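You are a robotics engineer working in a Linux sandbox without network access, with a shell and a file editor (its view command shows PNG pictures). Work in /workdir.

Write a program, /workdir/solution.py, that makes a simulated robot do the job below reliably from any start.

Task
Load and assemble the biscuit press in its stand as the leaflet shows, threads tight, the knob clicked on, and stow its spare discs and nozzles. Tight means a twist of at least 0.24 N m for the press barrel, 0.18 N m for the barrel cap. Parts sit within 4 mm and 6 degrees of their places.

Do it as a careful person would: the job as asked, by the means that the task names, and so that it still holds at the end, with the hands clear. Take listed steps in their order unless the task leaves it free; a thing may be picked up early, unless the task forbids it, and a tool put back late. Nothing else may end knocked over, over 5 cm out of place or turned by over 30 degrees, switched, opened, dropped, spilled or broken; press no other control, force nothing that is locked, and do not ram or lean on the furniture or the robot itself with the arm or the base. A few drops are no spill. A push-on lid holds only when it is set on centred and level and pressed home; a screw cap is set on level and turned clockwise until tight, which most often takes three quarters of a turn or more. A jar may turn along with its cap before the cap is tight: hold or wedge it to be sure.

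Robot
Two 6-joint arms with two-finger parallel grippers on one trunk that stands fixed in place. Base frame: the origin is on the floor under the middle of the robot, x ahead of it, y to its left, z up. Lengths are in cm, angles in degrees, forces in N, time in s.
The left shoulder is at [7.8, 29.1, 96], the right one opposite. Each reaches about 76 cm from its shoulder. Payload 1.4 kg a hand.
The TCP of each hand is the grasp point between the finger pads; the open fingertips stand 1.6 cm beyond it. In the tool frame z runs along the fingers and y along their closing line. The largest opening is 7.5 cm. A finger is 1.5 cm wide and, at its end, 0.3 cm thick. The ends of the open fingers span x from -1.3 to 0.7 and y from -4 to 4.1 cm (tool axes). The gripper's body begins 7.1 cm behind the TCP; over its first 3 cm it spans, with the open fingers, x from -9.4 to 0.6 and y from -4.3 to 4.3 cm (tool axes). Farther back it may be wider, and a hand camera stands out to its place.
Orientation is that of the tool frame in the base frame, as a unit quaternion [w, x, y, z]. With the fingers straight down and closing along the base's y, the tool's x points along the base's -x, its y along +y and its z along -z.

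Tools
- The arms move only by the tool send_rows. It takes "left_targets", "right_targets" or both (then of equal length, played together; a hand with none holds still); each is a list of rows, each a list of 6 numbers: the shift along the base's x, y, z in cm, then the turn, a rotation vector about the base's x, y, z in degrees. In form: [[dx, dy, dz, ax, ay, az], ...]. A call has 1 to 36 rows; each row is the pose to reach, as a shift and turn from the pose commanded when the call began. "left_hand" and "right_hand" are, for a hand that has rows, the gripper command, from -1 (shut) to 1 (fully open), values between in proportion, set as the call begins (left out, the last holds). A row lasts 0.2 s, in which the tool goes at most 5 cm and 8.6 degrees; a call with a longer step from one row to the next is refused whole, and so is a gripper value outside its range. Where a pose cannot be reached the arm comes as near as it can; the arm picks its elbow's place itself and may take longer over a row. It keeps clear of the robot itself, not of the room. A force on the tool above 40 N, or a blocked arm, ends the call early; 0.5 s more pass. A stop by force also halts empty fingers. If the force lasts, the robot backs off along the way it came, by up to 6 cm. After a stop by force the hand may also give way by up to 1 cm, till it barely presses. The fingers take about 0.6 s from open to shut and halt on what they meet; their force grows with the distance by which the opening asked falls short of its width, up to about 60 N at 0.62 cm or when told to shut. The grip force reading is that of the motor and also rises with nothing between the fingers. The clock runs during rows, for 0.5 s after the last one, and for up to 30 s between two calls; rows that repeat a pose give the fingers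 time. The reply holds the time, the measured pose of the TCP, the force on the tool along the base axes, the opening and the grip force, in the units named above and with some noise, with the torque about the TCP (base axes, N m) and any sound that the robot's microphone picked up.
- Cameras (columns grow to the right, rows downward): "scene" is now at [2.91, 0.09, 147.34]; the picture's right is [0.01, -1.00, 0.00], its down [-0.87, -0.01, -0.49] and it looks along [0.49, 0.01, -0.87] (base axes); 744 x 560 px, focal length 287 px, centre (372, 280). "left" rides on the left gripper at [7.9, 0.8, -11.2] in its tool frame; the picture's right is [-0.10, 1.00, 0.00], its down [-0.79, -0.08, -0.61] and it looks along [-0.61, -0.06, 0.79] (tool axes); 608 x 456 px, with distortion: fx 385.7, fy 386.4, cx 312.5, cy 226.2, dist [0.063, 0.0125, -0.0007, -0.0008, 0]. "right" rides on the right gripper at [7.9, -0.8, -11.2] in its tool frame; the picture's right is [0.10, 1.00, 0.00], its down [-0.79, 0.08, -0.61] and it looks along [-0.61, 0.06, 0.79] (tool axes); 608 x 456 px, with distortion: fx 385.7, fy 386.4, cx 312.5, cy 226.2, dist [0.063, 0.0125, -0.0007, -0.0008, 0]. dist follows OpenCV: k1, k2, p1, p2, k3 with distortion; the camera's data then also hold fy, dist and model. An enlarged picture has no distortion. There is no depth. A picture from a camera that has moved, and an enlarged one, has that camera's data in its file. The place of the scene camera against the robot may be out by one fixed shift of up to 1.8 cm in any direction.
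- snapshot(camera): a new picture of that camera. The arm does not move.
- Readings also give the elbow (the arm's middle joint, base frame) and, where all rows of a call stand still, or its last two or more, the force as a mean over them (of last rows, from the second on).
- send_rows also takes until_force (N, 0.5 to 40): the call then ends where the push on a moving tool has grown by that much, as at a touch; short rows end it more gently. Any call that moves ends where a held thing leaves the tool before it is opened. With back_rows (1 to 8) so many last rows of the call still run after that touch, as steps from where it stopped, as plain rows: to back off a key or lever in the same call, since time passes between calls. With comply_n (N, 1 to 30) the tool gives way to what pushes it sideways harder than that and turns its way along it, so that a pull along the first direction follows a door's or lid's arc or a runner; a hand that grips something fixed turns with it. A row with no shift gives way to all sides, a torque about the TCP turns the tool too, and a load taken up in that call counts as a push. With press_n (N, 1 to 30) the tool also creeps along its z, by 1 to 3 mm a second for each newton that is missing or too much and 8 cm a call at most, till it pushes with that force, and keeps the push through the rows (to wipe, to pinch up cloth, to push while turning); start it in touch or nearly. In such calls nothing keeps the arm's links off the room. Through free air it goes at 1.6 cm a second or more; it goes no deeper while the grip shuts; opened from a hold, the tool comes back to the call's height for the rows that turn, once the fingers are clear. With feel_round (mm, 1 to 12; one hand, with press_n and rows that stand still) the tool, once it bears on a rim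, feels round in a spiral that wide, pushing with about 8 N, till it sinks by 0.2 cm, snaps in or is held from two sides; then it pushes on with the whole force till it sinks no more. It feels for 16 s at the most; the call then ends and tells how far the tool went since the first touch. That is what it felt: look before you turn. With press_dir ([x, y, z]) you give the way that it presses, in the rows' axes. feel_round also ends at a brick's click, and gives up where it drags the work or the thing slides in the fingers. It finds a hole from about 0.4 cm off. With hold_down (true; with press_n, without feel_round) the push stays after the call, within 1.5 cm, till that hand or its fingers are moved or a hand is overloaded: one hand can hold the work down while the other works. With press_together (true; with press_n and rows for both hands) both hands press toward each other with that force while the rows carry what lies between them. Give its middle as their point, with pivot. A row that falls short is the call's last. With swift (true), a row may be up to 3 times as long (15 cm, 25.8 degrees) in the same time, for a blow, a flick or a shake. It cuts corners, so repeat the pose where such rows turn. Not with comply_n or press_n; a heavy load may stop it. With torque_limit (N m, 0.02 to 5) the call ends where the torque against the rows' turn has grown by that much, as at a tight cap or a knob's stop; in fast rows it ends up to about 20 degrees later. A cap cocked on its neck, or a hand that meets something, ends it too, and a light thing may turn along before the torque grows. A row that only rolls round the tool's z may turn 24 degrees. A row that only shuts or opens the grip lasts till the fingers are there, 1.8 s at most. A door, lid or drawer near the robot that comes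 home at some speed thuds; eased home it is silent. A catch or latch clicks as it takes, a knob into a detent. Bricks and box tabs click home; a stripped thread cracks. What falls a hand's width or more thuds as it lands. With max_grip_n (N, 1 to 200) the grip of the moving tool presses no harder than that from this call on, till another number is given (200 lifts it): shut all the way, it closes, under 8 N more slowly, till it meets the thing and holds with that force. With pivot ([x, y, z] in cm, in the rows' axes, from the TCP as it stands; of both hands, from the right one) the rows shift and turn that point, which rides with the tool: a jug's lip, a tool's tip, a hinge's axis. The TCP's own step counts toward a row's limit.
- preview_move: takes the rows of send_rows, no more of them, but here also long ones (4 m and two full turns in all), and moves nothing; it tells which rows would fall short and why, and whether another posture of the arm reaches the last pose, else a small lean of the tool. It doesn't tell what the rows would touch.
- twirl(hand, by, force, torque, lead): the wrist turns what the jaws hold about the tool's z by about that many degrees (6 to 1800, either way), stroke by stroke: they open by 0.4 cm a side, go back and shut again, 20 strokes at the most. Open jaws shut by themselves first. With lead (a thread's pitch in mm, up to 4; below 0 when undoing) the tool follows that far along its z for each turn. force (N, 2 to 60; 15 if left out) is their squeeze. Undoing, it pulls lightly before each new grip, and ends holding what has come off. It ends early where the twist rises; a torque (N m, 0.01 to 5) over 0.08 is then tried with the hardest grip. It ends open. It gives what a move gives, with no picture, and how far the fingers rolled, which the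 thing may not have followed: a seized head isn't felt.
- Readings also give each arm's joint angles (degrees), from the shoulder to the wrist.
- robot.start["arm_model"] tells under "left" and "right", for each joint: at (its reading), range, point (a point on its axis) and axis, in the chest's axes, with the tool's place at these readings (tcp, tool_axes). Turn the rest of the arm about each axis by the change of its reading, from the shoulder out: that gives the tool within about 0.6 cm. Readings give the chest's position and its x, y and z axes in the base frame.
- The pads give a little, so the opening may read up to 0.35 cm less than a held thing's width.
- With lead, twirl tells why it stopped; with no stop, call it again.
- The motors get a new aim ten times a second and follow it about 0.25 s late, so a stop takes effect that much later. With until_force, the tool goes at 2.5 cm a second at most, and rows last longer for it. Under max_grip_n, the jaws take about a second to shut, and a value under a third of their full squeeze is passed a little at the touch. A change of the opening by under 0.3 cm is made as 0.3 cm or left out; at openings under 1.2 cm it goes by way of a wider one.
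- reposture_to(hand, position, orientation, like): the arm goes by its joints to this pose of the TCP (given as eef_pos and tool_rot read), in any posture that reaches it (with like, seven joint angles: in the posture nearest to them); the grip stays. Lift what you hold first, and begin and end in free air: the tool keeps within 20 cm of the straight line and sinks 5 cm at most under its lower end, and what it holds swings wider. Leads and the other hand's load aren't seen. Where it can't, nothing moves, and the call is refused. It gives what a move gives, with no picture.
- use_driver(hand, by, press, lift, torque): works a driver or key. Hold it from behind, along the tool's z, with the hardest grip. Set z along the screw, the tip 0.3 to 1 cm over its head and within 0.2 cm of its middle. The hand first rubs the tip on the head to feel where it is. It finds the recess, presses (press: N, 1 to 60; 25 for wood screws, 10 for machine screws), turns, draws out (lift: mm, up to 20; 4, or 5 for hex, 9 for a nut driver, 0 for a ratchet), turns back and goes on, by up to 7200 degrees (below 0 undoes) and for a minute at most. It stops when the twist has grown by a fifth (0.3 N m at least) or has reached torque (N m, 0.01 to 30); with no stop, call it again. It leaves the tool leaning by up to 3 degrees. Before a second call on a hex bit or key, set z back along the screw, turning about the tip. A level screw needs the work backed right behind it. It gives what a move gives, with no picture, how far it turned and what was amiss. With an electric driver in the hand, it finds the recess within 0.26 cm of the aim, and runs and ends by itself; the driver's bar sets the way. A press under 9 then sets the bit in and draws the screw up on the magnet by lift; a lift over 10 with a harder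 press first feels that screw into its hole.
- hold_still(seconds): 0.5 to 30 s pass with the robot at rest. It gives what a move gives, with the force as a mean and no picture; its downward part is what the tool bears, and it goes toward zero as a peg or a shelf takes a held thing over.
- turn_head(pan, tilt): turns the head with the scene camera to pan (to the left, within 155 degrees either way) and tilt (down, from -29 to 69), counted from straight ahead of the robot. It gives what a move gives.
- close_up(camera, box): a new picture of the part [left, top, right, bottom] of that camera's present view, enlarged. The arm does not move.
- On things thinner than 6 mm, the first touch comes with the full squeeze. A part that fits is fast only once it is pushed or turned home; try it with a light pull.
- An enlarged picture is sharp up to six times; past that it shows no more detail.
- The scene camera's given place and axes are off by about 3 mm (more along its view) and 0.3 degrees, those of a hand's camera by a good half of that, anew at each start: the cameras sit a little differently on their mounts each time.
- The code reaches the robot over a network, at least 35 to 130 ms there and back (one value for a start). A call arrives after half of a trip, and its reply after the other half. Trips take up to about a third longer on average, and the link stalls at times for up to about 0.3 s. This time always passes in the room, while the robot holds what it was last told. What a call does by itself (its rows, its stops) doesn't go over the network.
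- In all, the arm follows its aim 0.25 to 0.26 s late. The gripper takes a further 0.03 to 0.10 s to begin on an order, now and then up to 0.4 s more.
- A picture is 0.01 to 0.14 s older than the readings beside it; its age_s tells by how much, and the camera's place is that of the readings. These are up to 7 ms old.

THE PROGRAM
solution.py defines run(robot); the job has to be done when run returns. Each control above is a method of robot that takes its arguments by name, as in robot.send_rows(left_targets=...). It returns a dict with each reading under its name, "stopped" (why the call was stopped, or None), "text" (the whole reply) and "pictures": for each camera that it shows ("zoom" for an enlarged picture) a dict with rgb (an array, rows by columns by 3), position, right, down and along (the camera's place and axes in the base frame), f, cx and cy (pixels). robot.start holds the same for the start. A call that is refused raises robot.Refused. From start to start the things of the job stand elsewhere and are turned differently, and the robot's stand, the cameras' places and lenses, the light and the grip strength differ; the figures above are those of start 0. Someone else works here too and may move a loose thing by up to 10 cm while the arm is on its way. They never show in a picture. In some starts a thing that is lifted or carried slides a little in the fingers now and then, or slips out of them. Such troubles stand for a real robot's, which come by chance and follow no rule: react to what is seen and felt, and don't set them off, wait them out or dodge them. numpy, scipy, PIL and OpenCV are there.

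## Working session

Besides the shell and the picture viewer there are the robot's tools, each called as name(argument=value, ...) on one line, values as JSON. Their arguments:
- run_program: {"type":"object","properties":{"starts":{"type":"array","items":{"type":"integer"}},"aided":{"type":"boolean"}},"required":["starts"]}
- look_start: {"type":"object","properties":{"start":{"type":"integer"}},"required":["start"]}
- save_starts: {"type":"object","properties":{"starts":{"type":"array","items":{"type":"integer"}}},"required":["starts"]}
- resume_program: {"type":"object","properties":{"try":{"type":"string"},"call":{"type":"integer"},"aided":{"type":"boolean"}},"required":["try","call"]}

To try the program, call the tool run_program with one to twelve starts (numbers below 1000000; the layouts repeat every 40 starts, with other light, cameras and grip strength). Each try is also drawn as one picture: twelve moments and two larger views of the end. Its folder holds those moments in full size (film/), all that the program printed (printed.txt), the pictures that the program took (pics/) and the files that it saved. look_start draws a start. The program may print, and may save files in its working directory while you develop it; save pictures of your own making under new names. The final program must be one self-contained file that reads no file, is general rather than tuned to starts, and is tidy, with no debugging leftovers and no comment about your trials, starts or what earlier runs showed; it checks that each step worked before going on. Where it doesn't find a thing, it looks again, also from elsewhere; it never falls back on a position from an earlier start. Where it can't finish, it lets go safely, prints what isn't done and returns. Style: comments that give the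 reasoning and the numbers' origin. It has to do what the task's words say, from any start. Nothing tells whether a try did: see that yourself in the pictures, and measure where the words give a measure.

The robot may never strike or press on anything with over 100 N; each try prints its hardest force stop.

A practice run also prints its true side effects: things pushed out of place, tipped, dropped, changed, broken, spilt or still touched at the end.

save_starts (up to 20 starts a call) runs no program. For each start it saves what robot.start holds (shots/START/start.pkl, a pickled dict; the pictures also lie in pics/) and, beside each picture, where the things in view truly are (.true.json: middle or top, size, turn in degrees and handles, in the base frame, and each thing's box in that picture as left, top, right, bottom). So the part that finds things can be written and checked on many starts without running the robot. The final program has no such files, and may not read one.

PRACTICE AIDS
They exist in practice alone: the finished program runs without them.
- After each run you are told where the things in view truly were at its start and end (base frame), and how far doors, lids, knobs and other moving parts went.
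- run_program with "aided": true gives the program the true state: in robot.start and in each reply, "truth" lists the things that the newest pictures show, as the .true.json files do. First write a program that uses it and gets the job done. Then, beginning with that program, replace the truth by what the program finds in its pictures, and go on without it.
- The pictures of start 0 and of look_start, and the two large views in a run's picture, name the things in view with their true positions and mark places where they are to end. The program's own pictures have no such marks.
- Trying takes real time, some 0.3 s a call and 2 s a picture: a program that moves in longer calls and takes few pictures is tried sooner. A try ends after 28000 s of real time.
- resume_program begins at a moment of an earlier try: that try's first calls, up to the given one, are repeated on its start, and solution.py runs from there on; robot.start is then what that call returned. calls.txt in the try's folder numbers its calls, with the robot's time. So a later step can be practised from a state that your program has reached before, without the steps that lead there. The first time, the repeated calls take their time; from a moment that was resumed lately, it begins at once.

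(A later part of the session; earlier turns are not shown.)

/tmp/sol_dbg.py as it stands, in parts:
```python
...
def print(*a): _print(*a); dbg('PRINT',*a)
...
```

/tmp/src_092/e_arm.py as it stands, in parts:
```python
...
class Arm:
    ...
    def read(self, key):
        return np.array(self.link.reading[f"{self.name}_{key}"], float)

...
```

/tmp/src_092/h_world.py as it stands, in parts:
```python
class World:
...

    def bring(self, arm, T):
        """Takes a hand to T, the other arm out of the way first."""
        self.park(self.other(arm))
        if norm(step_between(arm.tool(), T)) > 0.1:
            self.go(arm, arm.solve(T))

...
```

```bash
cd /workdir; cat src/j_job.py
```

```text
# ---------------------------------------------------------------------------
# The job.
# ---------------------------------------------------------------------------

PUSH = 18.0     # N. The loose stand turns along at 0.2 N m; each newton of a push from above adds 0.04 N m to that.
STRIDE = 10.0   # degrees between two looks at the twist, which grows by 0.04 N m a degree once a thread is home


class Lost(Failure):
    """A search all over the table has not found a part."""


class Step:
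    """One picture of the leaflet. seat: the part's place in the stand's frame; short: how far above that the
    hand ends its way down; entry: how much higher again the part is clear of what it goes into;
    twist: what a thread is tightened to, in N m: twice what the task asks, for friction blurs the reading by 0.1 N m;
    rim: the height above its end at which the part may catch; slack: how far short of its end it still counts as in."""

    def __init__(self, name, seat, short, entry, receiver=None, twist=0.0, click=False, rim=None, slack=0.4):
        self.name, self.seat, self.short, self.entry = name, seat, short, entry
        self.receiver, self.twist, self.click, self.rim, self.slack = receiver, twist, click, rim or entry, slack
        self.set_on = lifted(seat, short) if twist or click else seat       # where it rests before it is made fast


STEPS = [
    Step("ring", pose((*SOCKET, BOARD)), 0, 0.6, slack=0.3),
    Step("red disc", pose((*SOCKET, 2.6)), 1.4, 0, "ring"),
    Step("barrel", pose((*SOCKET, 3.0)), 0.6, 0.2, "ring", twist=0.48),
    Step("dough", pose((*SOCKET, 3.0)), 8.0, 2.0, "barrel", slack=0.8),
    Step("plunger", pose((*SOCKET, 8.0)), 0, 5.0, "barrel", slack=2),
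    Step("cap", pose((*SOCKET, 12.05)), 0.6, 4.55, "plunger", twist=0.36, rim=3.4, slack=0.8),
    Step("knob", pose((*SOCKET, 16.05)), 0.3, 0.85, "plunger", click=True, slack=0.45),
    Step("blue disc", on_edge(*SLOTS[0], BOARD), 0.7, 0.9, slack=0.5),
    Step("yellow disc", on_edge(*SLOTS[1], BOARD), 0.7, 0.9, slack=0.5),
    Step("first nozzle", pose((*PEGS[0], BOARD)), 0, 1.2),
    Step("second nozzle", pose((*PEGS[1], BOARD)), 0, 1.2)]


def clockwise(T, degrees):
    return T @ upright((0, 0, 0), -np.asarray(degrees, float))


class Job(Handler):
    """The leaflet's steps, their checks, and what is done when one goes wrong."""

    def turning_range(self, part, at):
        """The arm, the grip at the start of a stroke and the stroke's length with which a part is best turned."""
        grips, costs, _ = rim_grips(part, 30)
        costs = costs + (angle_from_down(grips[:, :3, 2]) / 31) ** 2       # a tilted hand has to swing round as it turns
        turns, options = np.arange(0, 360, STRIDE), []
        for arm in self.arms:
            each = self.grip_costs(arm, clockwise(at, turns), grips, part.width + 1.2, HOVER, self.room.bodies(part))
            for count in range(3, 19):
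                total = costs + np.mean([np.roll(each, -k, 0) for k in range(count + 1)], axis=0) + 30 / count
                first, grip = np.unravel_index(total.argmin(), total.shape)
                options.append((total.min(), arm, clockwise(pose(), turns[first]) @ grips[grip], count * STRIDE))
        cost, *choice = min(options, key=lambda option: option[0])
        if not np.isfinite(cost):
            raise Failure(f"no hand has room to turn the {part.name}")
        return choice

    def stroke(self, arm, at, grip, length, twist, idle, felt):
        """Turns what the hand grips by up to length degrees, pushing down: in one go while the thread runs free,
        then bit by bit. idle collects what the twist reads on a free thread. Returns the angle and the twist at the end.
        A stop takes effect 0.3 s late, so the rows are 3 degrees short: the twist then overshoots by under 0.2 N m."""
        turned, stopped, free = 0.0, False, 0.0
        while turned < length and felt < twist:
            if turned > free + 2 * STRIDE:      # enough to tighten it twice over
                raise Failure("the stand turns along")
            further = min(turned + (STRIDE / 4 if stopped or felt > 0.12 else STRIDE if felt > 0.06 else length), length)
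            path = arm.solve(clockwise(at, np.linspace(turned, further, max(int((further - turned) / 3), 3) + 1)) @ grip)
            try:
                arm.bear_down(path, PUSH, **{"torque_limit": 0.18} if further - turned > STRIDE else {})
            except Stopped:
                if further - turned <= STRIDE:
                    raise
                turned = free = max(90 - wrap(heading((inv(at) @ arm.tool() @ inv(grip))[:3, 0]) + 90), 0)
                stopped = True
                continue
            turned, stopped, reading = further, False, arm.read("moment")[2]
            felt = reading - np.median(idle)
            if felt < 0.12:
                idle.append(reading)
                free = turned
        return turned, felt

    def screw(self, step, part):
        """Turns a part that sits on its thread until it is tight, taking a new grip for each stroke."""
        def place():
            return self.stand.pose @ lifted(step.seat, step.short / 2)
        part.seat = lifted(step.seat, step.short / 2)
        arm, grip, length = self.turning_range(part, place())
        arm.set_fingers(part.width + 1.2)
        self.bring(arm, lifted(place() @ grip, HOVER))
        self.sight_work(arm, part)
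        arm.settle(lifted(place() @ grip, 2), tolerance=(0.15, 0.4))
        arm.line(place() @ grip, 0.6)
        total, idle, felt = 0.0, [0.07], 0.0
        while felt < step.twist:
            if total > 1800:
                raise Failure(f"the {part.name} does not take its thread")
            if total:
                arm.follow(arm.solve(clockwise(place(), np.linspace(length, 0, int(length / 7) + 2)[1:]) @ grip))
            self.sight_work(arm, part)
            arm.settle(place() @ grip, tolerance=(0.1, 0.2))
            arm.set_fingers(0, 45)
            turned, felt = self.stroke(arm, place(), grip, length, step.twist, idle, felt)
            total += turned
            arm.play([arm.rest(arm.joints)] * 2)
            arm.set_fingers(part.width + 1.2, 45)
        arm.rise(HOVER)
        self.sight_turned_stand(arm, step.seat)
        self.check(arm, part, step.seat)

    def sight_turned_stand(self, arm, seat):
        """Finds out how far the stand has turned along with the last twist of a thread."""
        self.bring(arm, self.look_out(arm, arm.tool(), seat))
        picture = self.picture(arm.name)
        picture.pose, covariance, _ = arm.camera()
        others = neighbours(picture, self.stand, self.in_view(arm))
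        fits = [Fit(picture, Body(self.stand.solids, T), lying(0.15, 1.5, 0.01), others, covariance).refine()
                for T in clockwise(self.stand.pose @ seat, np.arange(0, 40, 3)) @ inv(seat)]
        best = max(fits, key=lambda fit: fit.score)
        if best.score > max(1.15 * fits[0].score, FOUND):
            self.stand.pose = best.pose

    def side_grips(self, back=0.0, up=0.0):
        """Tool poses all round the rod, in the 2.5 cm between cap and knob, with the fingers' slanted edges
        flat on the cap and their upper corners 0.65 cm past the rod's axis; or so far back and up from there."""
        cap, R = self.parts["cap"], about(2, np.arange(0, 360, 5)) @ about(1, 54) @ DOWN
        inward = unit(R[:, :, 2] * (1, 1, 0))
        return pose(cap.pose[:3, 3] + Z * (cap.height + up) - R @ TIP_CORNERS[0] - (0.15 + back) * inward, R)

    def pushes(self, up):
        """Tool poses, leaning by up to 45 degrees, with the lowest corner of the shut fingertips so far above the knob."""
        knob = self.parts["knob"]
        leans = [(a, b, 0) for a in range(-45, 46, 15) for b in range(-45, 46, 15) if np.hypot(a, b) <= 45]
        R = (about(2, np.arange(0, 360, 15))[:, None] @ rot(leans) @ DOWN).reshape(-1, 3, 3)
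        corners = np.array([R @ corner for corner in TIP_CORNERS])
        return pose(apply(knob.pose, Z * knob.height) + up * Z - corners[corners[..., 2].argmin(0), np.arange(len(R))], R)

    def share_out(self):
        """Which arm holds the rod with which side grip, and which pushes the knob with which push."""
        room, options = self.room, []
        others = room.bodies(*(self.parts[name] for name in ("cap", "plunger", "knob")))
        below_knob = room.bodies(self.parts["knob"])
        for holder, pusher in (self.arms, self.arms[::-1]):
            holds = sum(room.cost(holder, T, hand_balls(3), others, 2) for T in (self.side_grips(), self.side_grips(4, 1.5)))
            for grip in np.flatnonzero(np.isfinite(holds))[::2]:
                room.busy = {holder: arm_balls(holder, holder.solve(self.side_grips()[grip, None]), hand_balls(0.7))}
                costs = sum(room.cost(pusher, self.pushes(up), hand_balls(0), below_knob, 4) for up in (0, 3))
                fine = np.isfinite(costs)
                costs[fine] += [holds[grip] + (angle_from_down(T[:3, 2]) / 25) ** 2 + (pusher.give(pusher.solve(T)) / 0.55) ** 4
                                for T in self.pushes(0)[fine]]
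                options.append((costs.min(), holder, grip, pusher, costs.argmin()))
        room.busy = {}
        cost, *choice = min(options, key=lambda option: option[0], default=[np.inf])
        if not np.isfinite(cost):
            raise Failure("the hands cannot both get at the knob")
        return choice

    def clamp_rod(self, arm, grip):
        """Pinches the rod with the fingers resting on the cap. A push on the knob then goes into the cap, not the dough."""
        arm.set_fingers(3)
        self.bring(arm, self.side_grips(4, 1.5)[grip])
        # The fingers come in 1 cm above the cap: any lower, and they may drag it along.
        for opening, back, up in ((3, 2.5, 1), (3, 0, 1), (3, 0, 0.4), (1.5, 0, 0.3)):
            arm.set_fingers(opening)
            picture = self.picture(arm.name)
            self.sight_stand(arm, picture)
            self.sight(arm, picture, self.parts["cap"], spread(0.05, 0.3), 0.4)
            arm.settle(self.side_grips(back, up)[grip], tolerance=(0.1, 0.2))
        self.lower(arm, self.side_grips(0, -0.15)[grip])
        arm.set_fingers(0)
        if arm.opening < 0.3:
            raise Failure("the fingers missed the rod")

    def push_knob(self, arm, push):
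        """Pushes on the knob with the shut fingertips, harder and harder. Tells whether it was heard to snap on."""
        arm.set_fingers(0, 20)
        self.bring(arm, self.pushes(3)[push])
        self.sight_work(arm, self.parts["knob"])
        arm.settle(self.pushes(0.6)[push], tolerance=(0.1, 0.2))
        arm.line(self.pushes(-0.15)[push], 0.25)
        q = arm.joints
        snapped = any("snap" in arm.pulse(q, force)["text"] for force in range(14, 33, 3))      # it takes about 19 N
        arm.play([arm.rest(q)] * 2)
        return snapped

    def click_on(self):
        """Clicks the knob on: one hand holds the rod up while the other pushes."""
        holder, grip, pusher, push = self.share_out()
        try:
            self.clamp_rod(holder, grip)
            self.keep_still(holder)
            snapped = self.push_knob(pusher, push)
        finally:
            self.back_off(pusher)
            self.park(pusher)
            self.room.busy = {}
            if norm(step_between(holder.tool(), self.side_grips()[grip])[:3]) < 4:      # it has to come out sideways
                holder.set_fingers(3)
                holder.line(lifted(holder.tool(), 0.8))
                holder.line(self.side_grips(4, 1.5)[grip], 0.8)
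        if not snapped:
            raise Failure("the knob did not snap on")

    def take(self, step, part):
        """Picks a part up in a grip that suits its place, if need be after moving it to a better spot."""
        for _ in range(5):
            target = self.stand.pose @ lifted(step.seat, step.short + 0.4 * (step.entry == 0))
            for choice in self.grip_choices(part, part.pose, target):
                grasp = self.plan(part, part.pose, [target], step.entry + HOVER, choice)
                if grasp:
                    self.pick(part, grasp)
                    return grasp, inv(target) @ grasp.target
            self.stage(part, target, step.entry + HOVER)
        raise Failure(f"no hand can take the {part.name} to its place")

    def insert(self, arm, step, goal):
        """Lowers the load into its place; where it sticks, it is lifted out and aimed anew, a little to one side."""
        for count in range(5):
            goal = self.aim(arm, goal, step.entry + 0.8, self.parts.get(step.receiver))
            target = pose(spiral(count, 0.05)) @ self.stand.pose @ goal
            left = self.lower(arm, target @ inv(arm.hold), step.rim, 0.08 + 0.015 * count)
            if step.entry <= 2:     # over so short a way a part may just have slid or tipped between the pads
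                self.gauge(arm)
                left = (arm.load.pose - self.stand.pose @ goal)[2, 3]
            if left < step.slack:
                return goal
            arm.line(lifted(arm.tool(), step.entry + 1.5 - left), 0.5)
        raise Failure(f"the {step.name} does not go in")

    def feed(self, arm, step, goal):
        """Lowers the dough into the barrel's mouth. The fingertips stay above that, for they could not open inside.
        The grip is too light for the hand to feel the rim: dough that catches there is seen to slide between the pads.
        The aim is least sure along the camera's view; a hand that leans by 30 degrees tends to stop 0.12 cm short."""
        dough, barrel = arm.load, self.parts["barrel"]
        goal = self.aim(arm, goal, step.entry + 0.8, barrel)
        higher = tips_above(goal @ inv(arm.hold), step.seat[2, 3] + barrel.height + 0.6)
        hold, back = arm.hold, arm.tool()[:3, 0]        # the tool's x points back to the camera's side
        farther = 0.24 * np.clip(-back[2], 0, 0.5) * unit(back * (-1, -1, 0))
        left = self.lower(arm, pose(farther + higher * Z) @ self.stand.pose @ goal @ inv(hold), step.rim - higher, 0.08)
        if not self.gauge(arm)[1] or norm((arm.hold - hold)[:3, 3]) > 0.45 or left > step.slack:
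            dough.missed.append(arm.taken_from @ inv(hold))
            arm.line(lifted(arm.tool(), step.entry + 1), 0.5)
            self.gauge(arm)     # clear of the barrel, it shows better how it now sits in the hand
            raise Failure("the dough has caught on the barrel's rim")

    def set_on_thread(self, arm, goal):
        """Lowers the barrel until its thread catches. That happens a mere 0.2 cm below the ring's rim, too little
        to go by. A light pull tells for sure, for the ring then comes along."""
        ring = self.parts["ring"]

        def ring_height():
            picture, _ = self.gauge(arm)
            others = neighbours(picture, ring, self.in_view(arm))
            return track(picture, ring, spread((0.07, 0.07, 0.4), 0.3), others, 0.4).pose[2, 3]
        goal = self.aim(arm, goal, 1.3, ring)
        at_rest, axis = ring_height(), arm.hold[:3, 2]
        for hop in range(20):       # the foot has to come down within 0.1 cm, about as close as the camera can aim
            if angle(arm.hold[:3, 2], axis) > 8:
                raise Failure("the barrel has tipped in the fingers")
            target = pose(spiral(hop, 0.04)) @ self.stand.pose @ goal
            arm.settle(lifted(target, 0.7 if hop else 1.3) @ inv(arm.hold), arm.hold[:3, 3], (0.08, 0.3))
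            self.lower(arm, lifted(target, -1) @ inv(arm.hold))
            touching = arm.joints
            arm.settle(lifted(arm.tool(), 0.5), arm.hold[:3, 3], (0.3, 0.1))        # the socket is 0.6 cm deep
            if ring_height() > at_rest + 0.2:
                self.lower(arm, lifted(arm.tool(touching), -0.2))
                return
            # The camera tells best in which direction the barrel's foot lies; the touch tells how far off.
            sight, tool = arm.hold[:3, 3] - arm.mount[:3, 3], arm.tool(touching)
            arm.hold = pose(sight * (target[2, 3] + 0.2 - (tool @ arm.hold)[2, 3]) / (tool[2, :3] @ sight)) @ arm.hold
        raise Failure("the barrel does not find its thread")

    def set_on_rod(self, arm, goal):
        """Lowers the knob over the rod's end. The dough gives way under the plunger, so the hand gets down whether
        it has hit the hole or not; but a miss pushes back with 3 to 5 N at the full depth, a hit with 1 N at most."""
        for hop in range(12):
            if hop % 4 == 0:
                goal = self.aim(arm, goal, 1.65, self.parts["plunger"])
            target = pose(spiral(hop, 0.08)) @ self.stand.pose @ goal
            arm.settle(lifted(target, 1.25) @ inv(arm.hold), arm.hold[:3, 3], (0.06, 0.2))
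            left = self.lower(arm, lifted(target, -0.15) @ inv(arm.hold))
            if arm.support() + 4 * max(left, 0) < 2.1 + 0.07 * hop:       # a hand that stops higher feels less
                return
            arm.line(lifted(arm.tool(), 1.6 - left), 0.5)
        raise Failure("the knob does not find the rod")

    def put(self, step):
        """Takes a step's part to its place, lets go, and checks that it sits there."""
        part = self.parts[step.name]
        if part.name == "red disc" and norm(part.middle - self.parts["ring"].middle) < 1.5:
            return self.check(self.nudge(part), part, step.seat)
        grasp, turn = self.take(step, part)
        arm, goal = grasp.arm, lifted(step.seat, step.short) @ turn
        if part.name == "barrel":
            self.set_on_thread(arm, goal)
        elif part.name == "dough":
            self.feed(arm, step, goal)
        elif part.name == "knob":
            self.set_on_rod(arm, goal)
        elif part.name == "red disc":       # it is dropped in, with the lower corners of the fingertips just above the rim
            goal = self.insert(arm, step, lifted(goal, tips_above(goal @ grasp.grip, step.seat[2, 3] + step.short + 0.05)))
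            arm.settle(self.stand.pose @ goal @ inv(arm.hold), arm.hold[:3, 3], (0.05, 0.3))
        else:
            self.insert(arm, step, goal)
        self.release(arm, grasp.width + 0.8, HOVER)
        self.check(arm, part, step.set_on @ turn)

    def sight_dropped(self, arm, picture, disc):
        """The pose of a disc dropped into the ring: flat, or hanging with one edge on the rim and the other in the hole.
        Deep shade blurs its edges there, so it is the red area that decides."""
        ring, view = self.parts["ring"], inv(picture.pose)
        others = [body for body in neighbours(picture, ring, self.in_view(arm)) if body is not disc]
        at = Fit(picture, ring, spread(0.1, 0.3), others).slide(0.4).refine().pose
        outline = picture.pixel(apply(at, ring.corners))
        grid = np.stack(np.meshgrid(*np.linspace(outline.min(0), outline.max(0), 60).T), -1)
        red = (sample(picture.likeness("red"), grid) > 0.6).astype(np.uint8)
        red = cv2.morphologyEx(red, cv2.MORPH_OPEN, np.ones((3, 3), np.uint8))
        if not red.any():
            return None
        red, rays = cv2.fillConvexPoly(red, cv2.convexHull(cv2.findNonZero(red)), 1).ravel() > 0, picture.rays(grid)
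        behind = cast([(ring.solids, view @ at)] + [(body.solids, view @ body.pose) for body in others], rays)[0]

        def overlap(T):
            shown = cast([(disc.solids, view @ T)], rays)[0] < behind
            return (shown & red).sum() / (shown | red).sum()
        flat = [pose((shift, 0, 0.4)) for shift in (0, 0.08)]
        hanging = [pose((shift, 0, 1.1), about(1, -21)) @ pose(-0.2 * Z) for shift in (0.15, 0.35)]
        best = max((at @ upright((0, 0, 0), a) @ T for a in range(0, 360, 30) for T in flat + hanging), key=overlap)
        return best if overlap(best) > 0.75 else None

    def sight_seated(self, arm, picture, part):
        """Fits a part in its seat and returns its pose, or None if it is not seen there."""
        if part.name == "red disc":
            return self.sight_dropped(arm, picture, part)
        if part.name == "dough":        # the barrel's wall blurs its edges; its colour shows through the barrel's mouth
            others = neighbours(picture, part, self.in_view(arm))
            inside, on_rim = (Fit(picture, Body(part.solids, lifted(part.pose, up)), EXACT, others).colour_share(0) > 0.72
                              for up in (0, 10.5))
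            return part.pose if inside and not on_rim else None
        lean = 1.5 if part.name in ("plunger", "knob") else 3       # the barrel and the rod leave these little play
        return part.pose if self.sight(arm, picture, part, spread(0.25, lean), 0.6) else None

    def check(self, arm, part, seat):
        """Makes sure that a part sits in a seat; what one look doubts, two more decide. No seat lets a part lean
        by over 5 degrees, and a look may add 3 to that."""
        part.seat, seen = seat, None
        self.move_with_stand()
        self.bring(arm, self.look_out(arm, arm.tool(), seat, part))
        near = self.nearer(part.middle)
        further = self.views(near, part.middle, 28, 2, slant=0) if part.name == "dough" else self.views(near, part.middle, 24, 2)
        for arm, picture in zip((arm, near, near), chain([self.picture(arm.name)], further)):
            if not self.sight_stand(arm, picture):
                continue
            expected, found = part.pose, self.sight_seated(arm, picture, part)
            self.move_with_stand()
            if found is not None:
                seen, off = found, inv(expected) @ found
                lean = abs(wrap(angle(off[:3, 2], Z), 180 if part.two_sided else 360))
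                shift = apply(off, Z * part.height / 2) - Z * part.height / 2
                shift[2] *= 0.5 if part.name == "barrel" else 1     # clear walls show their height poorly
                if norm(shift) < 0.4 and lean < 8:
                    part.leads, part.ghost = [], None
                    return
        if part.name == "red disc" and seen is not None:
            part.pose, part.leads, part.ghost = seen, [], None
        else:
            part.leads, part.ghost = part.leads + [part.middle], Body(part.solids, part.pose)
        part.seat, part.done = None, False
        raise Failure(f"the {part.name} is not seen in its place")

    def nudge(self, disc):
        """Brings a disc that hangs on the ring's rim into the ring: the fingertips come down on that rim, or on
        the disc's edge, and wipe inward. They rise without opening, or they would hook the ring."""
        ring = self.parts["ring"]
        R = about(2, heading(disc.pose[:3, 2]) + np.array([[90], [-90]])) @ about(1, np.arange(-30, 31, 10)) @ DOWN

        def tools(up):
            dip = np.abs(R[..., 2, :1]) * TIP_CORNERS[1, 0]      # of the fingertips' lower corners
            return pose(apply(ring.pose, Z * ring.height) + (up + dip) * Z - R @ TIP, R).reshape(-1, 4, 4)
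        costs = np.array([self.room.cost(arm, tools(0), hand_balls(5.3), self.room.bodies(disc, ring)) for arm in self.arms])
        side, k = np.unravel_index((costs + (angle_from_down(tools(0)[:, :3, 2]) / 22) ** 2).argmin(), costs.shape)
        arm = self.arms[side]
        arm.set_fingers(5.3)
        self.bring(arm, tools(HOVER)[k])
        for up in (1.5, 0.8):
            self.sight_work(arm, ring)
            arm.settle(tools(up)[k], tolerance=(0.1, 0.2))
        arm.line(tools(-0.3)[k], 0.25)
        arm.set_fingers(3.2, 10)
        arm.line(tools(HOVER)[k], 0.8)
        return arm

    def back_off(self, arm):
        """Lifts a hand until it is clear of all things."""
        for _ in range(4):
            if self.room.clearance(arm, arm.joints[None], self.balls(arm), self.room.bodies())[0] < 2:
                arm.rise(2)

    def free_hands(self):
        """Puts back what a hand still holds, lets go of all else, and lifts the hands clear."""
        self.room.busy = {}
        for arm in self.arms:
            arm.play([arm.rest(arm.joints)] * 4)
            part = arm.load
            if arm.has_lost_load:
                part.leads.append(np.r_[(arm.tool() @ arm.hold)[:2, 3], self.room.table + 2])
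                arm.load, part.held, part.pose = None, False, None
                arm.rise(5)       # it may have landed on end right between the fingers
            elif part:
                self.back_off(arm)
                self.set_down(arm, arm.taken_from)
            elif arm.read("finger_force") > 2:
                arm.set_fingers(min(arm.opening + 1.5, FULL_OPENING))
            self.back_off(arm)

    def recover(self, step):
        """After a mishap: frees the hands, and finds out anew where the parts of this step are."""
        part, holder = self.parts[step.name], max(self.arms, key=lambda arm: norm(arm.joints - PARKED))
        self.free_hands()
        self.look_round()
        if part.seat is not None or any(norm((place - (self.stand.pose @ step.seat)[:3, 3])[:2]) < 4 for place in part.leads):
            with suppress(Failure):
                self.check(holder, part, step.set_on if part.seat is None else part.seat)
        before = STEPS[STEPS.index(step) - 1]       # the one part that no later one hides or locks in
        receiver = self.parts[before.name]
        if part.seat is None and before.name == step.receiver and not before.twist and receiver.seat is not None:
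            with suppress(Failure):
                self.check(holder, receiver, receiver.seat)

    def carry_out(self, step):
        """Does a step, or what is left of it."""
        part = self.parts[step.name]
        for arm in self.arms:
            arm.reset_aim()
        self.find_missing()     # all of them, for the arms can keep clear only of what is known
        if part.pose is None:
            raise Lost(f"the {part.name} is nowhere to be seen")
        if part.seat is None:
            self.put(step)
        if step.twist:
            self.screw(step, part)
        if step.click:
            self.click_on()
        part.done = True

    def to_do(self):
        return [step for step in STEPS if not self.parts[step.name].done]

    def work(self):
        """Does the leaflet's first open step, again and again, until none is left or one keeps going wrong."""
        mishaps, since, failed = Counter(), {}, None
        while self.to_do():
            try:
                if failed:
                    self.recover(failed)
                failed = None
                self.carry_out(self.to_do()[0])
            except (Failure, ValueError, cv2.error) as failure:     # a picture that shows nothing of use can upset a fit
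                failed = failed or self.to_do()[0]
                mishaps[failed] += 4 if isinstance(failure, Lost) else 1        # three such searches are enough
                print(f"At the {failed.name}: {failure}.")
                now = self.link.reading["t"]
                if mishaps[failed] >= 10 or now > since.setdefault(failed, now) + 1200:     # a step takes 100 to 400 s
                    return


def run(robot):
    job = Job(robot)
    try:
        job.survey()
        job.work()
    except Exception as error:      # whatever has gone wrong, the hands still have to let go
        print(f"Stopped early: {error}.")
    try:
        job.free_hands()
        for arm in job.arms:
            job.park(arm)
    except Failure as failure:
        print(f"The hands are not clear: {failure}.")
    print(f"Not done: {', '.join(step.name for step in job.to_do())}." if job.to_do() else "The press is assembled.")
```

View /workdir/view/m.png

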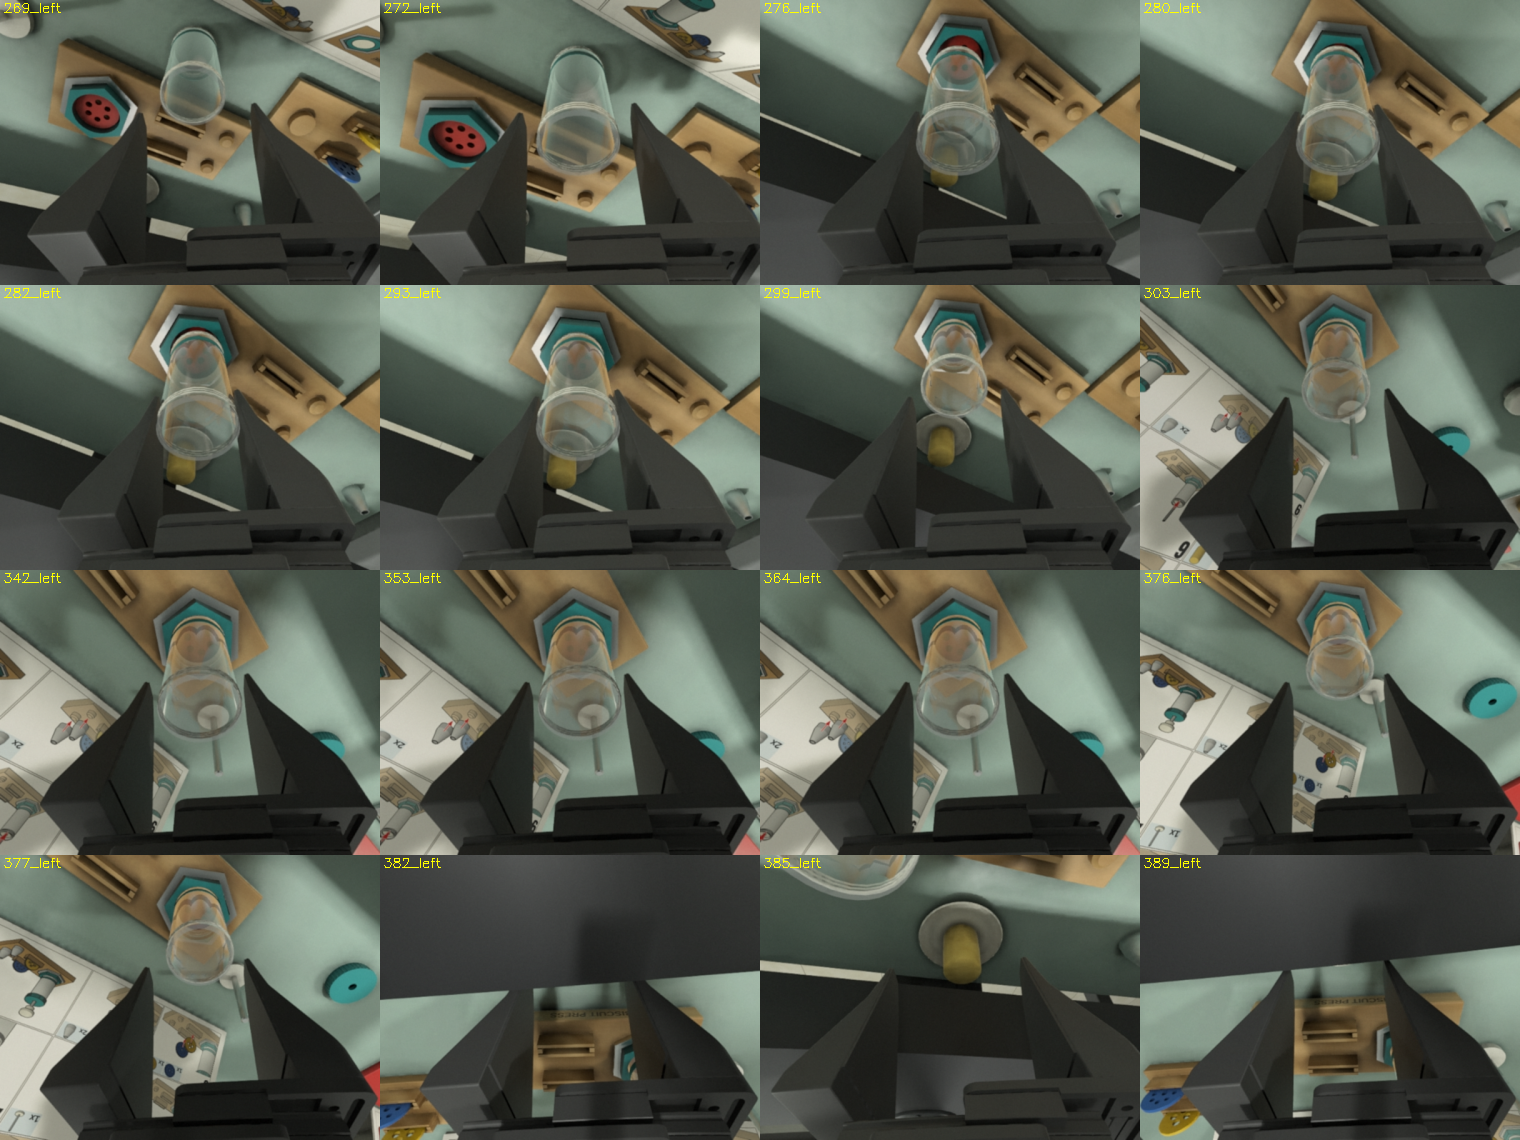

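```bash
cd /workdir; sed -n 1,400p src/h_world.py | grep -n "def " ; python3 - <<'E'
import re
s=open('/workdir/src/h_world.py').read()
i=s.index('    def bring'); print(s[i-1500:i+6500])
E
python3 - <<'E'
import glob,os
# map picture numbers to call numbers
calls=[l.split() for l in open('/workdir/runs/092_start50699/calls.txt')]
shots=[(int(c[0]),c[1]) for c in calls if c[-1] in('snapshot','close_up')]
pics=sorted(p for p in glob.glob('/workdir/runs/092_start50699/pics/*.png') if not os.path.basename(p).startswith('000'))
print(len(shots),len(pics))
for (c,t),p in zip(shots,pics):
    if 180<c<560 and 'zoom' not in p: print(c,t,os.path.basename(p),end=' | ')
E
```

```text
6:    def __init__(self, robot):
12:    def picture(self, camera, box=None):
23:    def enlarged(self, centre, half):
32:    def tiles(self):
36:    def accept(self, part, fits, needed=FOUND):
49:    def spot(self, pictures, part, others=()):
61:    def spot_discs(self, picture):
66:        def fits(turn):
75:    def missing(self):
81:    def spot_missing(self, pictures, others=()):
85:    def survey(self):
103:    def find_stand(self, tiles):
115:    def look_round(self):
137:    def seek(self, part):
160:    def come_to_rest(self, part):
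172:    def sweep(self):
192:    def find_missing(self):
210:    def balls(self, arm):
214:    def go(self, arm, q):
226:    def other(self, arm):
229:    def nearer(self, point):
232:    def keep_still(self, arm):
236:    def park(self, arm):
240:    def bring(self, arm, T):
248:    def in_view(self, arm):
255:    def sight(self, arm, picture, part, covariance, reach):
268:    def sight_stand(self, arm, picture, shift=0.1, reach=1.0):
273:    def sight_work(self, arm, part):
282:    def move_with_stand(self):
288:    def sight_load(self, arm, picture):
300:    def sight_fingers(self, arm, picture):
307:    def views(self, arm, point, distance, count, slant=25):
325:    def look_out(self, arm, tool, seat, part=None):
345:    def calibrate(self, arm):
issing():
            if part.period != 360 and part.laid_out is not None:      # perhaps it has fallen over
                part.laid_out, part.carrier, part.leads = None, None, [] if part.last_seen is None else [part.last_seen]
                self.seek(part)

    # -- free moves --

    def balls(self, arm):
        hand = hand_balls(arm.opening)
        return np.vstack([hand, load_balls(arm.load, arm.hold)]) if arm.load else hand

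    def go(self, arm, q):
        """Takes an arm to the joint angles q, round all that is in the way."""
        if np.isnan(q).any():
            raise Failure(f"the {arm.name} arm cannot reach that far")
        for rise in (0, 3, 3):      # a hand that is hemmed in first rises out of that
            if rise:
                arm.rise(rise)
            path = self.room.route(arm, q, self.balls(arm), self.room.bodies())
            if path:
                return arm.follow(path)
        raise Failure(f"there is no clear way for the {arm.name} arm")

    def other(self, arm):
        return self.arms[arm is self.arms[0]]

    def nearer(self, point):
        return min(self.arms, key=lambda arm: norm(arm.base - point))

    def keep_still(self, arm):
        """Leaves an arm at its work, for the other one to steer round."""
        self.room.busy = {arm: arm_balls(arm, arm.joints[None], self.balls(arm))}

    def park(self, arm):
        if arm not in self.room.busy and np.abs(arm.joints - PARKED).max() > 3:
            self.go(arm, PARKED)

    def bring(self, arm, T):
        """Takes a hand to T, the other arm out of the way first."""
        self.park(self.other(arm))
        if norm(step_between(arm.tool(), T)) > 0.1:
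            self.go(arm, arm.solve(T))

    # -- the hand cameras --

    def in_view(self, arm):
        """All that a hand's camera may see, its own fingers and their load included."""
        if arm.load:
            arm.load.pose = arm.tool() @ arm.hold
        hands = [Body(finger_solids(each.opening), each.tool(), held=each is arm) for each in (*self.room.busy, arm)]
        return self.room.bodies() + hands + [arm.load] * bool(arm.load)

    def sight(self, arm, picture, part, covariance, reach):
        """Fits a part that stands in the room, and corrects both its pose and the arm's errors by that.
        Returns the fit, or None if the part is not seen there."""
        expected = arm.camera()
        picture.pose = expected[0]
        fit = track(picture, part, covariance, neighbours(picture, part, self.in_view(arm)), reach, expected[1])
        if fit.score < TRACKED or fit.seen < min(2 * part.radius, 8):
            return None
        arm.learn(expected, fit.camera, fit.camera_covariance)
        picture.pose = arm.tool() @ arm.mount
        part.pose = picture.pose @ inv(fit.camera) @ fit.pose
        return fit

    def sight_stand(self, arm, picture, shift=0.1, reach=1.0):
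        found = self.sight(arm, picture, self.stand, spread((shift, shift, 0.01), (0.01, 0.01, 4 * shift)), reach)
        self.move_with_stand()
        return found is not None

    def sight_work(self, arm, part):
        """Takes a look at the stand or, where that is out of view, at a part that sits in it."""
        picture = self.picture(arm.name)
        if not self.sight_stand(arm, picture):
            before = part.pose
            self.sight(arm, picture, part, spread((0.1, 0.1, 0.3), 0.3), 0.6)
            self.stand.pose = pose((part.pose - before)[:3, 3]) @ self.stand.pose
            self.move_with_stand()

    def move_with_stand(self):
        self.stand.pose = upright((*self.stand.pose[:2, 3], self.room.table), heading(self.stand.pose[:3, 0]))
        for part in self.parts.values():
            if part.seat is not None:
                part.pose = self.stand.pose @ part.seat

    def sight_load(self, arm, picture):
        """Measures how the load sits in the hand. It can slide and pivot between the pads, but hardly across them."""
        picture.pose, axes = arm.tool() @ arm.mount, block_diag(*[arm.tool()[:3, :3]] * 2)
        firm = axes @ spread((0.15, 0.1, 0.1), (0.7, 1.5, 0.7)) @ axes.T
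        slid = axes @ spread((0.6, 0.2, 0.6), (2, 6, 2)) @ axes.T
        part, others = arm.load, neighbours(picture, arm.load, self.in_view(arm))
        shape = Body(squashed_dough(arm.hold[1, :3], arm.opening + 0.08), part.pose, True) if part.name == "dough" else part
        fit = track(picture, shape, firm, others, 1.2, if_moved=slid)
        if fit.score > TRACKED:
            arm.hold, part.pose = inv(arm.tool()) @ fit.pose, fit.pose
        return fit.score > TRACKED

    def sight_fingers(self, arm, picture):
        """The camera sits some 2 mm from its given place on the hand; the fingers in its picture show how."""
        picture.pose = arm.mount
        fit = Fit(picture, Body(finger_solids(arm.opening), pose()), EXACT, [], arm.mount_doubt).slide(0.6).refine()
        if fit.score > FOUND:
            arm.mount, arm.mount_doubt = fit.camera, fit.camera_covariance + spread(0.02, 0.02)

    def views(self, arm, point, distance, count, slant=25):
        """Takes the hand's camera to so many viewpoints in turn, each from another side and about slant degrees
        from straight above, and yields their pictures of a point."""
        R = (about(2, np.arange(0, 360, 15))[:, None] @ about(1, np.array([-30, -15, 0, 15, 30])) @ DOWN).reshape(-1, 3, 3)
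        sights = arm.mount[:3, 3] + distance * unit(np.array([-0.45, 0, 0.9]))      # between the fingers, ahead of their tips
        tools = pose(point - R @ sights, R)
        steep = angle_from_down(R @ unit(sights - arm.mount[:3, 3]))
        costs = 3 * self.room.cost(arm, tools, hand_balls(FULL_OPENING), self.room.bodies(), 5)
        costs += ((steep - slant) / (10 + 0.4 * slant)) ** 2
        costs += np.clip(25 - self.room.open_view(arm, tools, point), 0, None) ** 2 / 40
        for _ in range(count if np.isfinite(costs.min()) else 0):
            best = tools[costs.argmin()]
            costs += [4 * np.exp(-(norm(step_between(best, T)[3:]) / 50) ** 2) for T in tools]
            self.bring(arm, best)
            if not arm.load and arm.opening < FULL_OPENING - 1:
                arm.set_fingers(FULL_OPENING)
            yield self.picture(arm.name)

    def look_out(self, arm, tool, seat, part=None):
        """A pose near tool from which the hand's camera sees the stand around a seat, and the top of a part in it."""
        marks = [apply(self.stand.pose, ring_points(3.4, BOARD + 0.7, 12, seat[:2, 3]))]
        if part:
            marks.append(apply(part.pose, part.corners[part.corners[:, 2] > part.height - 0.05][::2]))
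        riders = [(b.solids, inv(arm.tool() @ arm.mount) @ b.pose) for b in self.in_view(arm) if b.held]
        back = unit(tool[:3, 0] * (1, 1, 0))
        shifts = np.array([a * back + b * np.cross(Z, back) for a in (0, -2, -4, 3, 6, 9, 12, 16) for b in (0, -3.5, 3.5)])
        tools = pose(shifts) @ tool
        costs = 0.02 * norm(shifts, axis=1) + 0.02 * self.room.cost(arm, tools, self.balls(arm), self.room.bodies())
        for k in np.flatnonzero(np.isfinite(costs)):
            view = inv(tools[k] @ arm.mount)
            placed = riders + [(b.solids, view @ b.pose) for b in self.room.bodies() if b.name != "barrel"]
            shown = []
            for points in (apply(view, mark) for mark in marks):
                framed = (np.abs(points[:, :2]) < points[:, 2:] * (0.72, 0.52)).all(1)
                shown.append((framed & (cast(placed, unit(points))[0] > norm(points, axis=1) - 0.4)).mean())
            costs[k] += 0.5 * (shown[0] == 0) - np.minimum(shown, 0.45).sum()
        return tools[costs.argmin()]

    def calibrate(self, arm):
        """Looks at the stand from two postures, which shows most of what an arm's joint readings miss."""
        seen = 0
        for picture in self.views(arm, self.stand.middle, 30, 6):
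            self.sight_fingers(arm, picture)
            seen += self.sight_stand(arm, p
184 184
188 478.6 222_left.png | 190 496.6 224_left.png | 192 502.1 227_left.png | 196 515.5 231_right.png | 198 530.4 234_right.png | 200 532.6 236_right.png | 204 544.2 240_right.png | 207 547.6 243_right.png | 210 551.9 246_right.png | 218 572.0 255_right.png | 231 603.2 269_left.png | 234 607.5 272_left.png | 238 616.1 276_left.png | 241 619.9 280_left.png | 243 622.0 282_left.png | 254 638.3 293_left.png | 260 648.1 299_left.png | 263 656.6 303_left.png | 266 660.8 306_left.png | 273 687.6 313_left.png | 283 716.1 324_left.png | 290 742.5 332_left.png | 300 771.1 342_left.png | 310 799.8 353_left.png | 320 828.4 364_left.png | 332 845.8 376_left.png | 333 846.5 377_left.png | 338 852.7 382_left.png | 341 860.7 385_left.png | 344 867.7 389_left.png | 373 917.4 419_right.png | 375 930.4 421_right.png | 377 931.4 423_right.png | 381 942.8 427_left.png | 385 952.0 431_left.png | 389 960.6 435_left.png | 402 970.4 449_left.png | 407 976.7 454_left.png | 432 1020.8 480_right.png | 434 1031.2 482_right.png | 436 1033.0 484_right.png | 439 1040.9 487_right.png | 442 1044.5 490_right.png | 470 1108.7 519_right.png | 472 1121.8 521_right.png | 474 1122.8 523_right.png | 478 1134.5 528_left.png | 508 1187.0 558_right.png | 510 1199.5 561_right.png | 512 1201.3 563_right.png | 516 1214.4 567_left.png | 521 1220.6 572_left.png | 525 1227.3 576_left.png | 535 1239.2 586_left.png | 
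```

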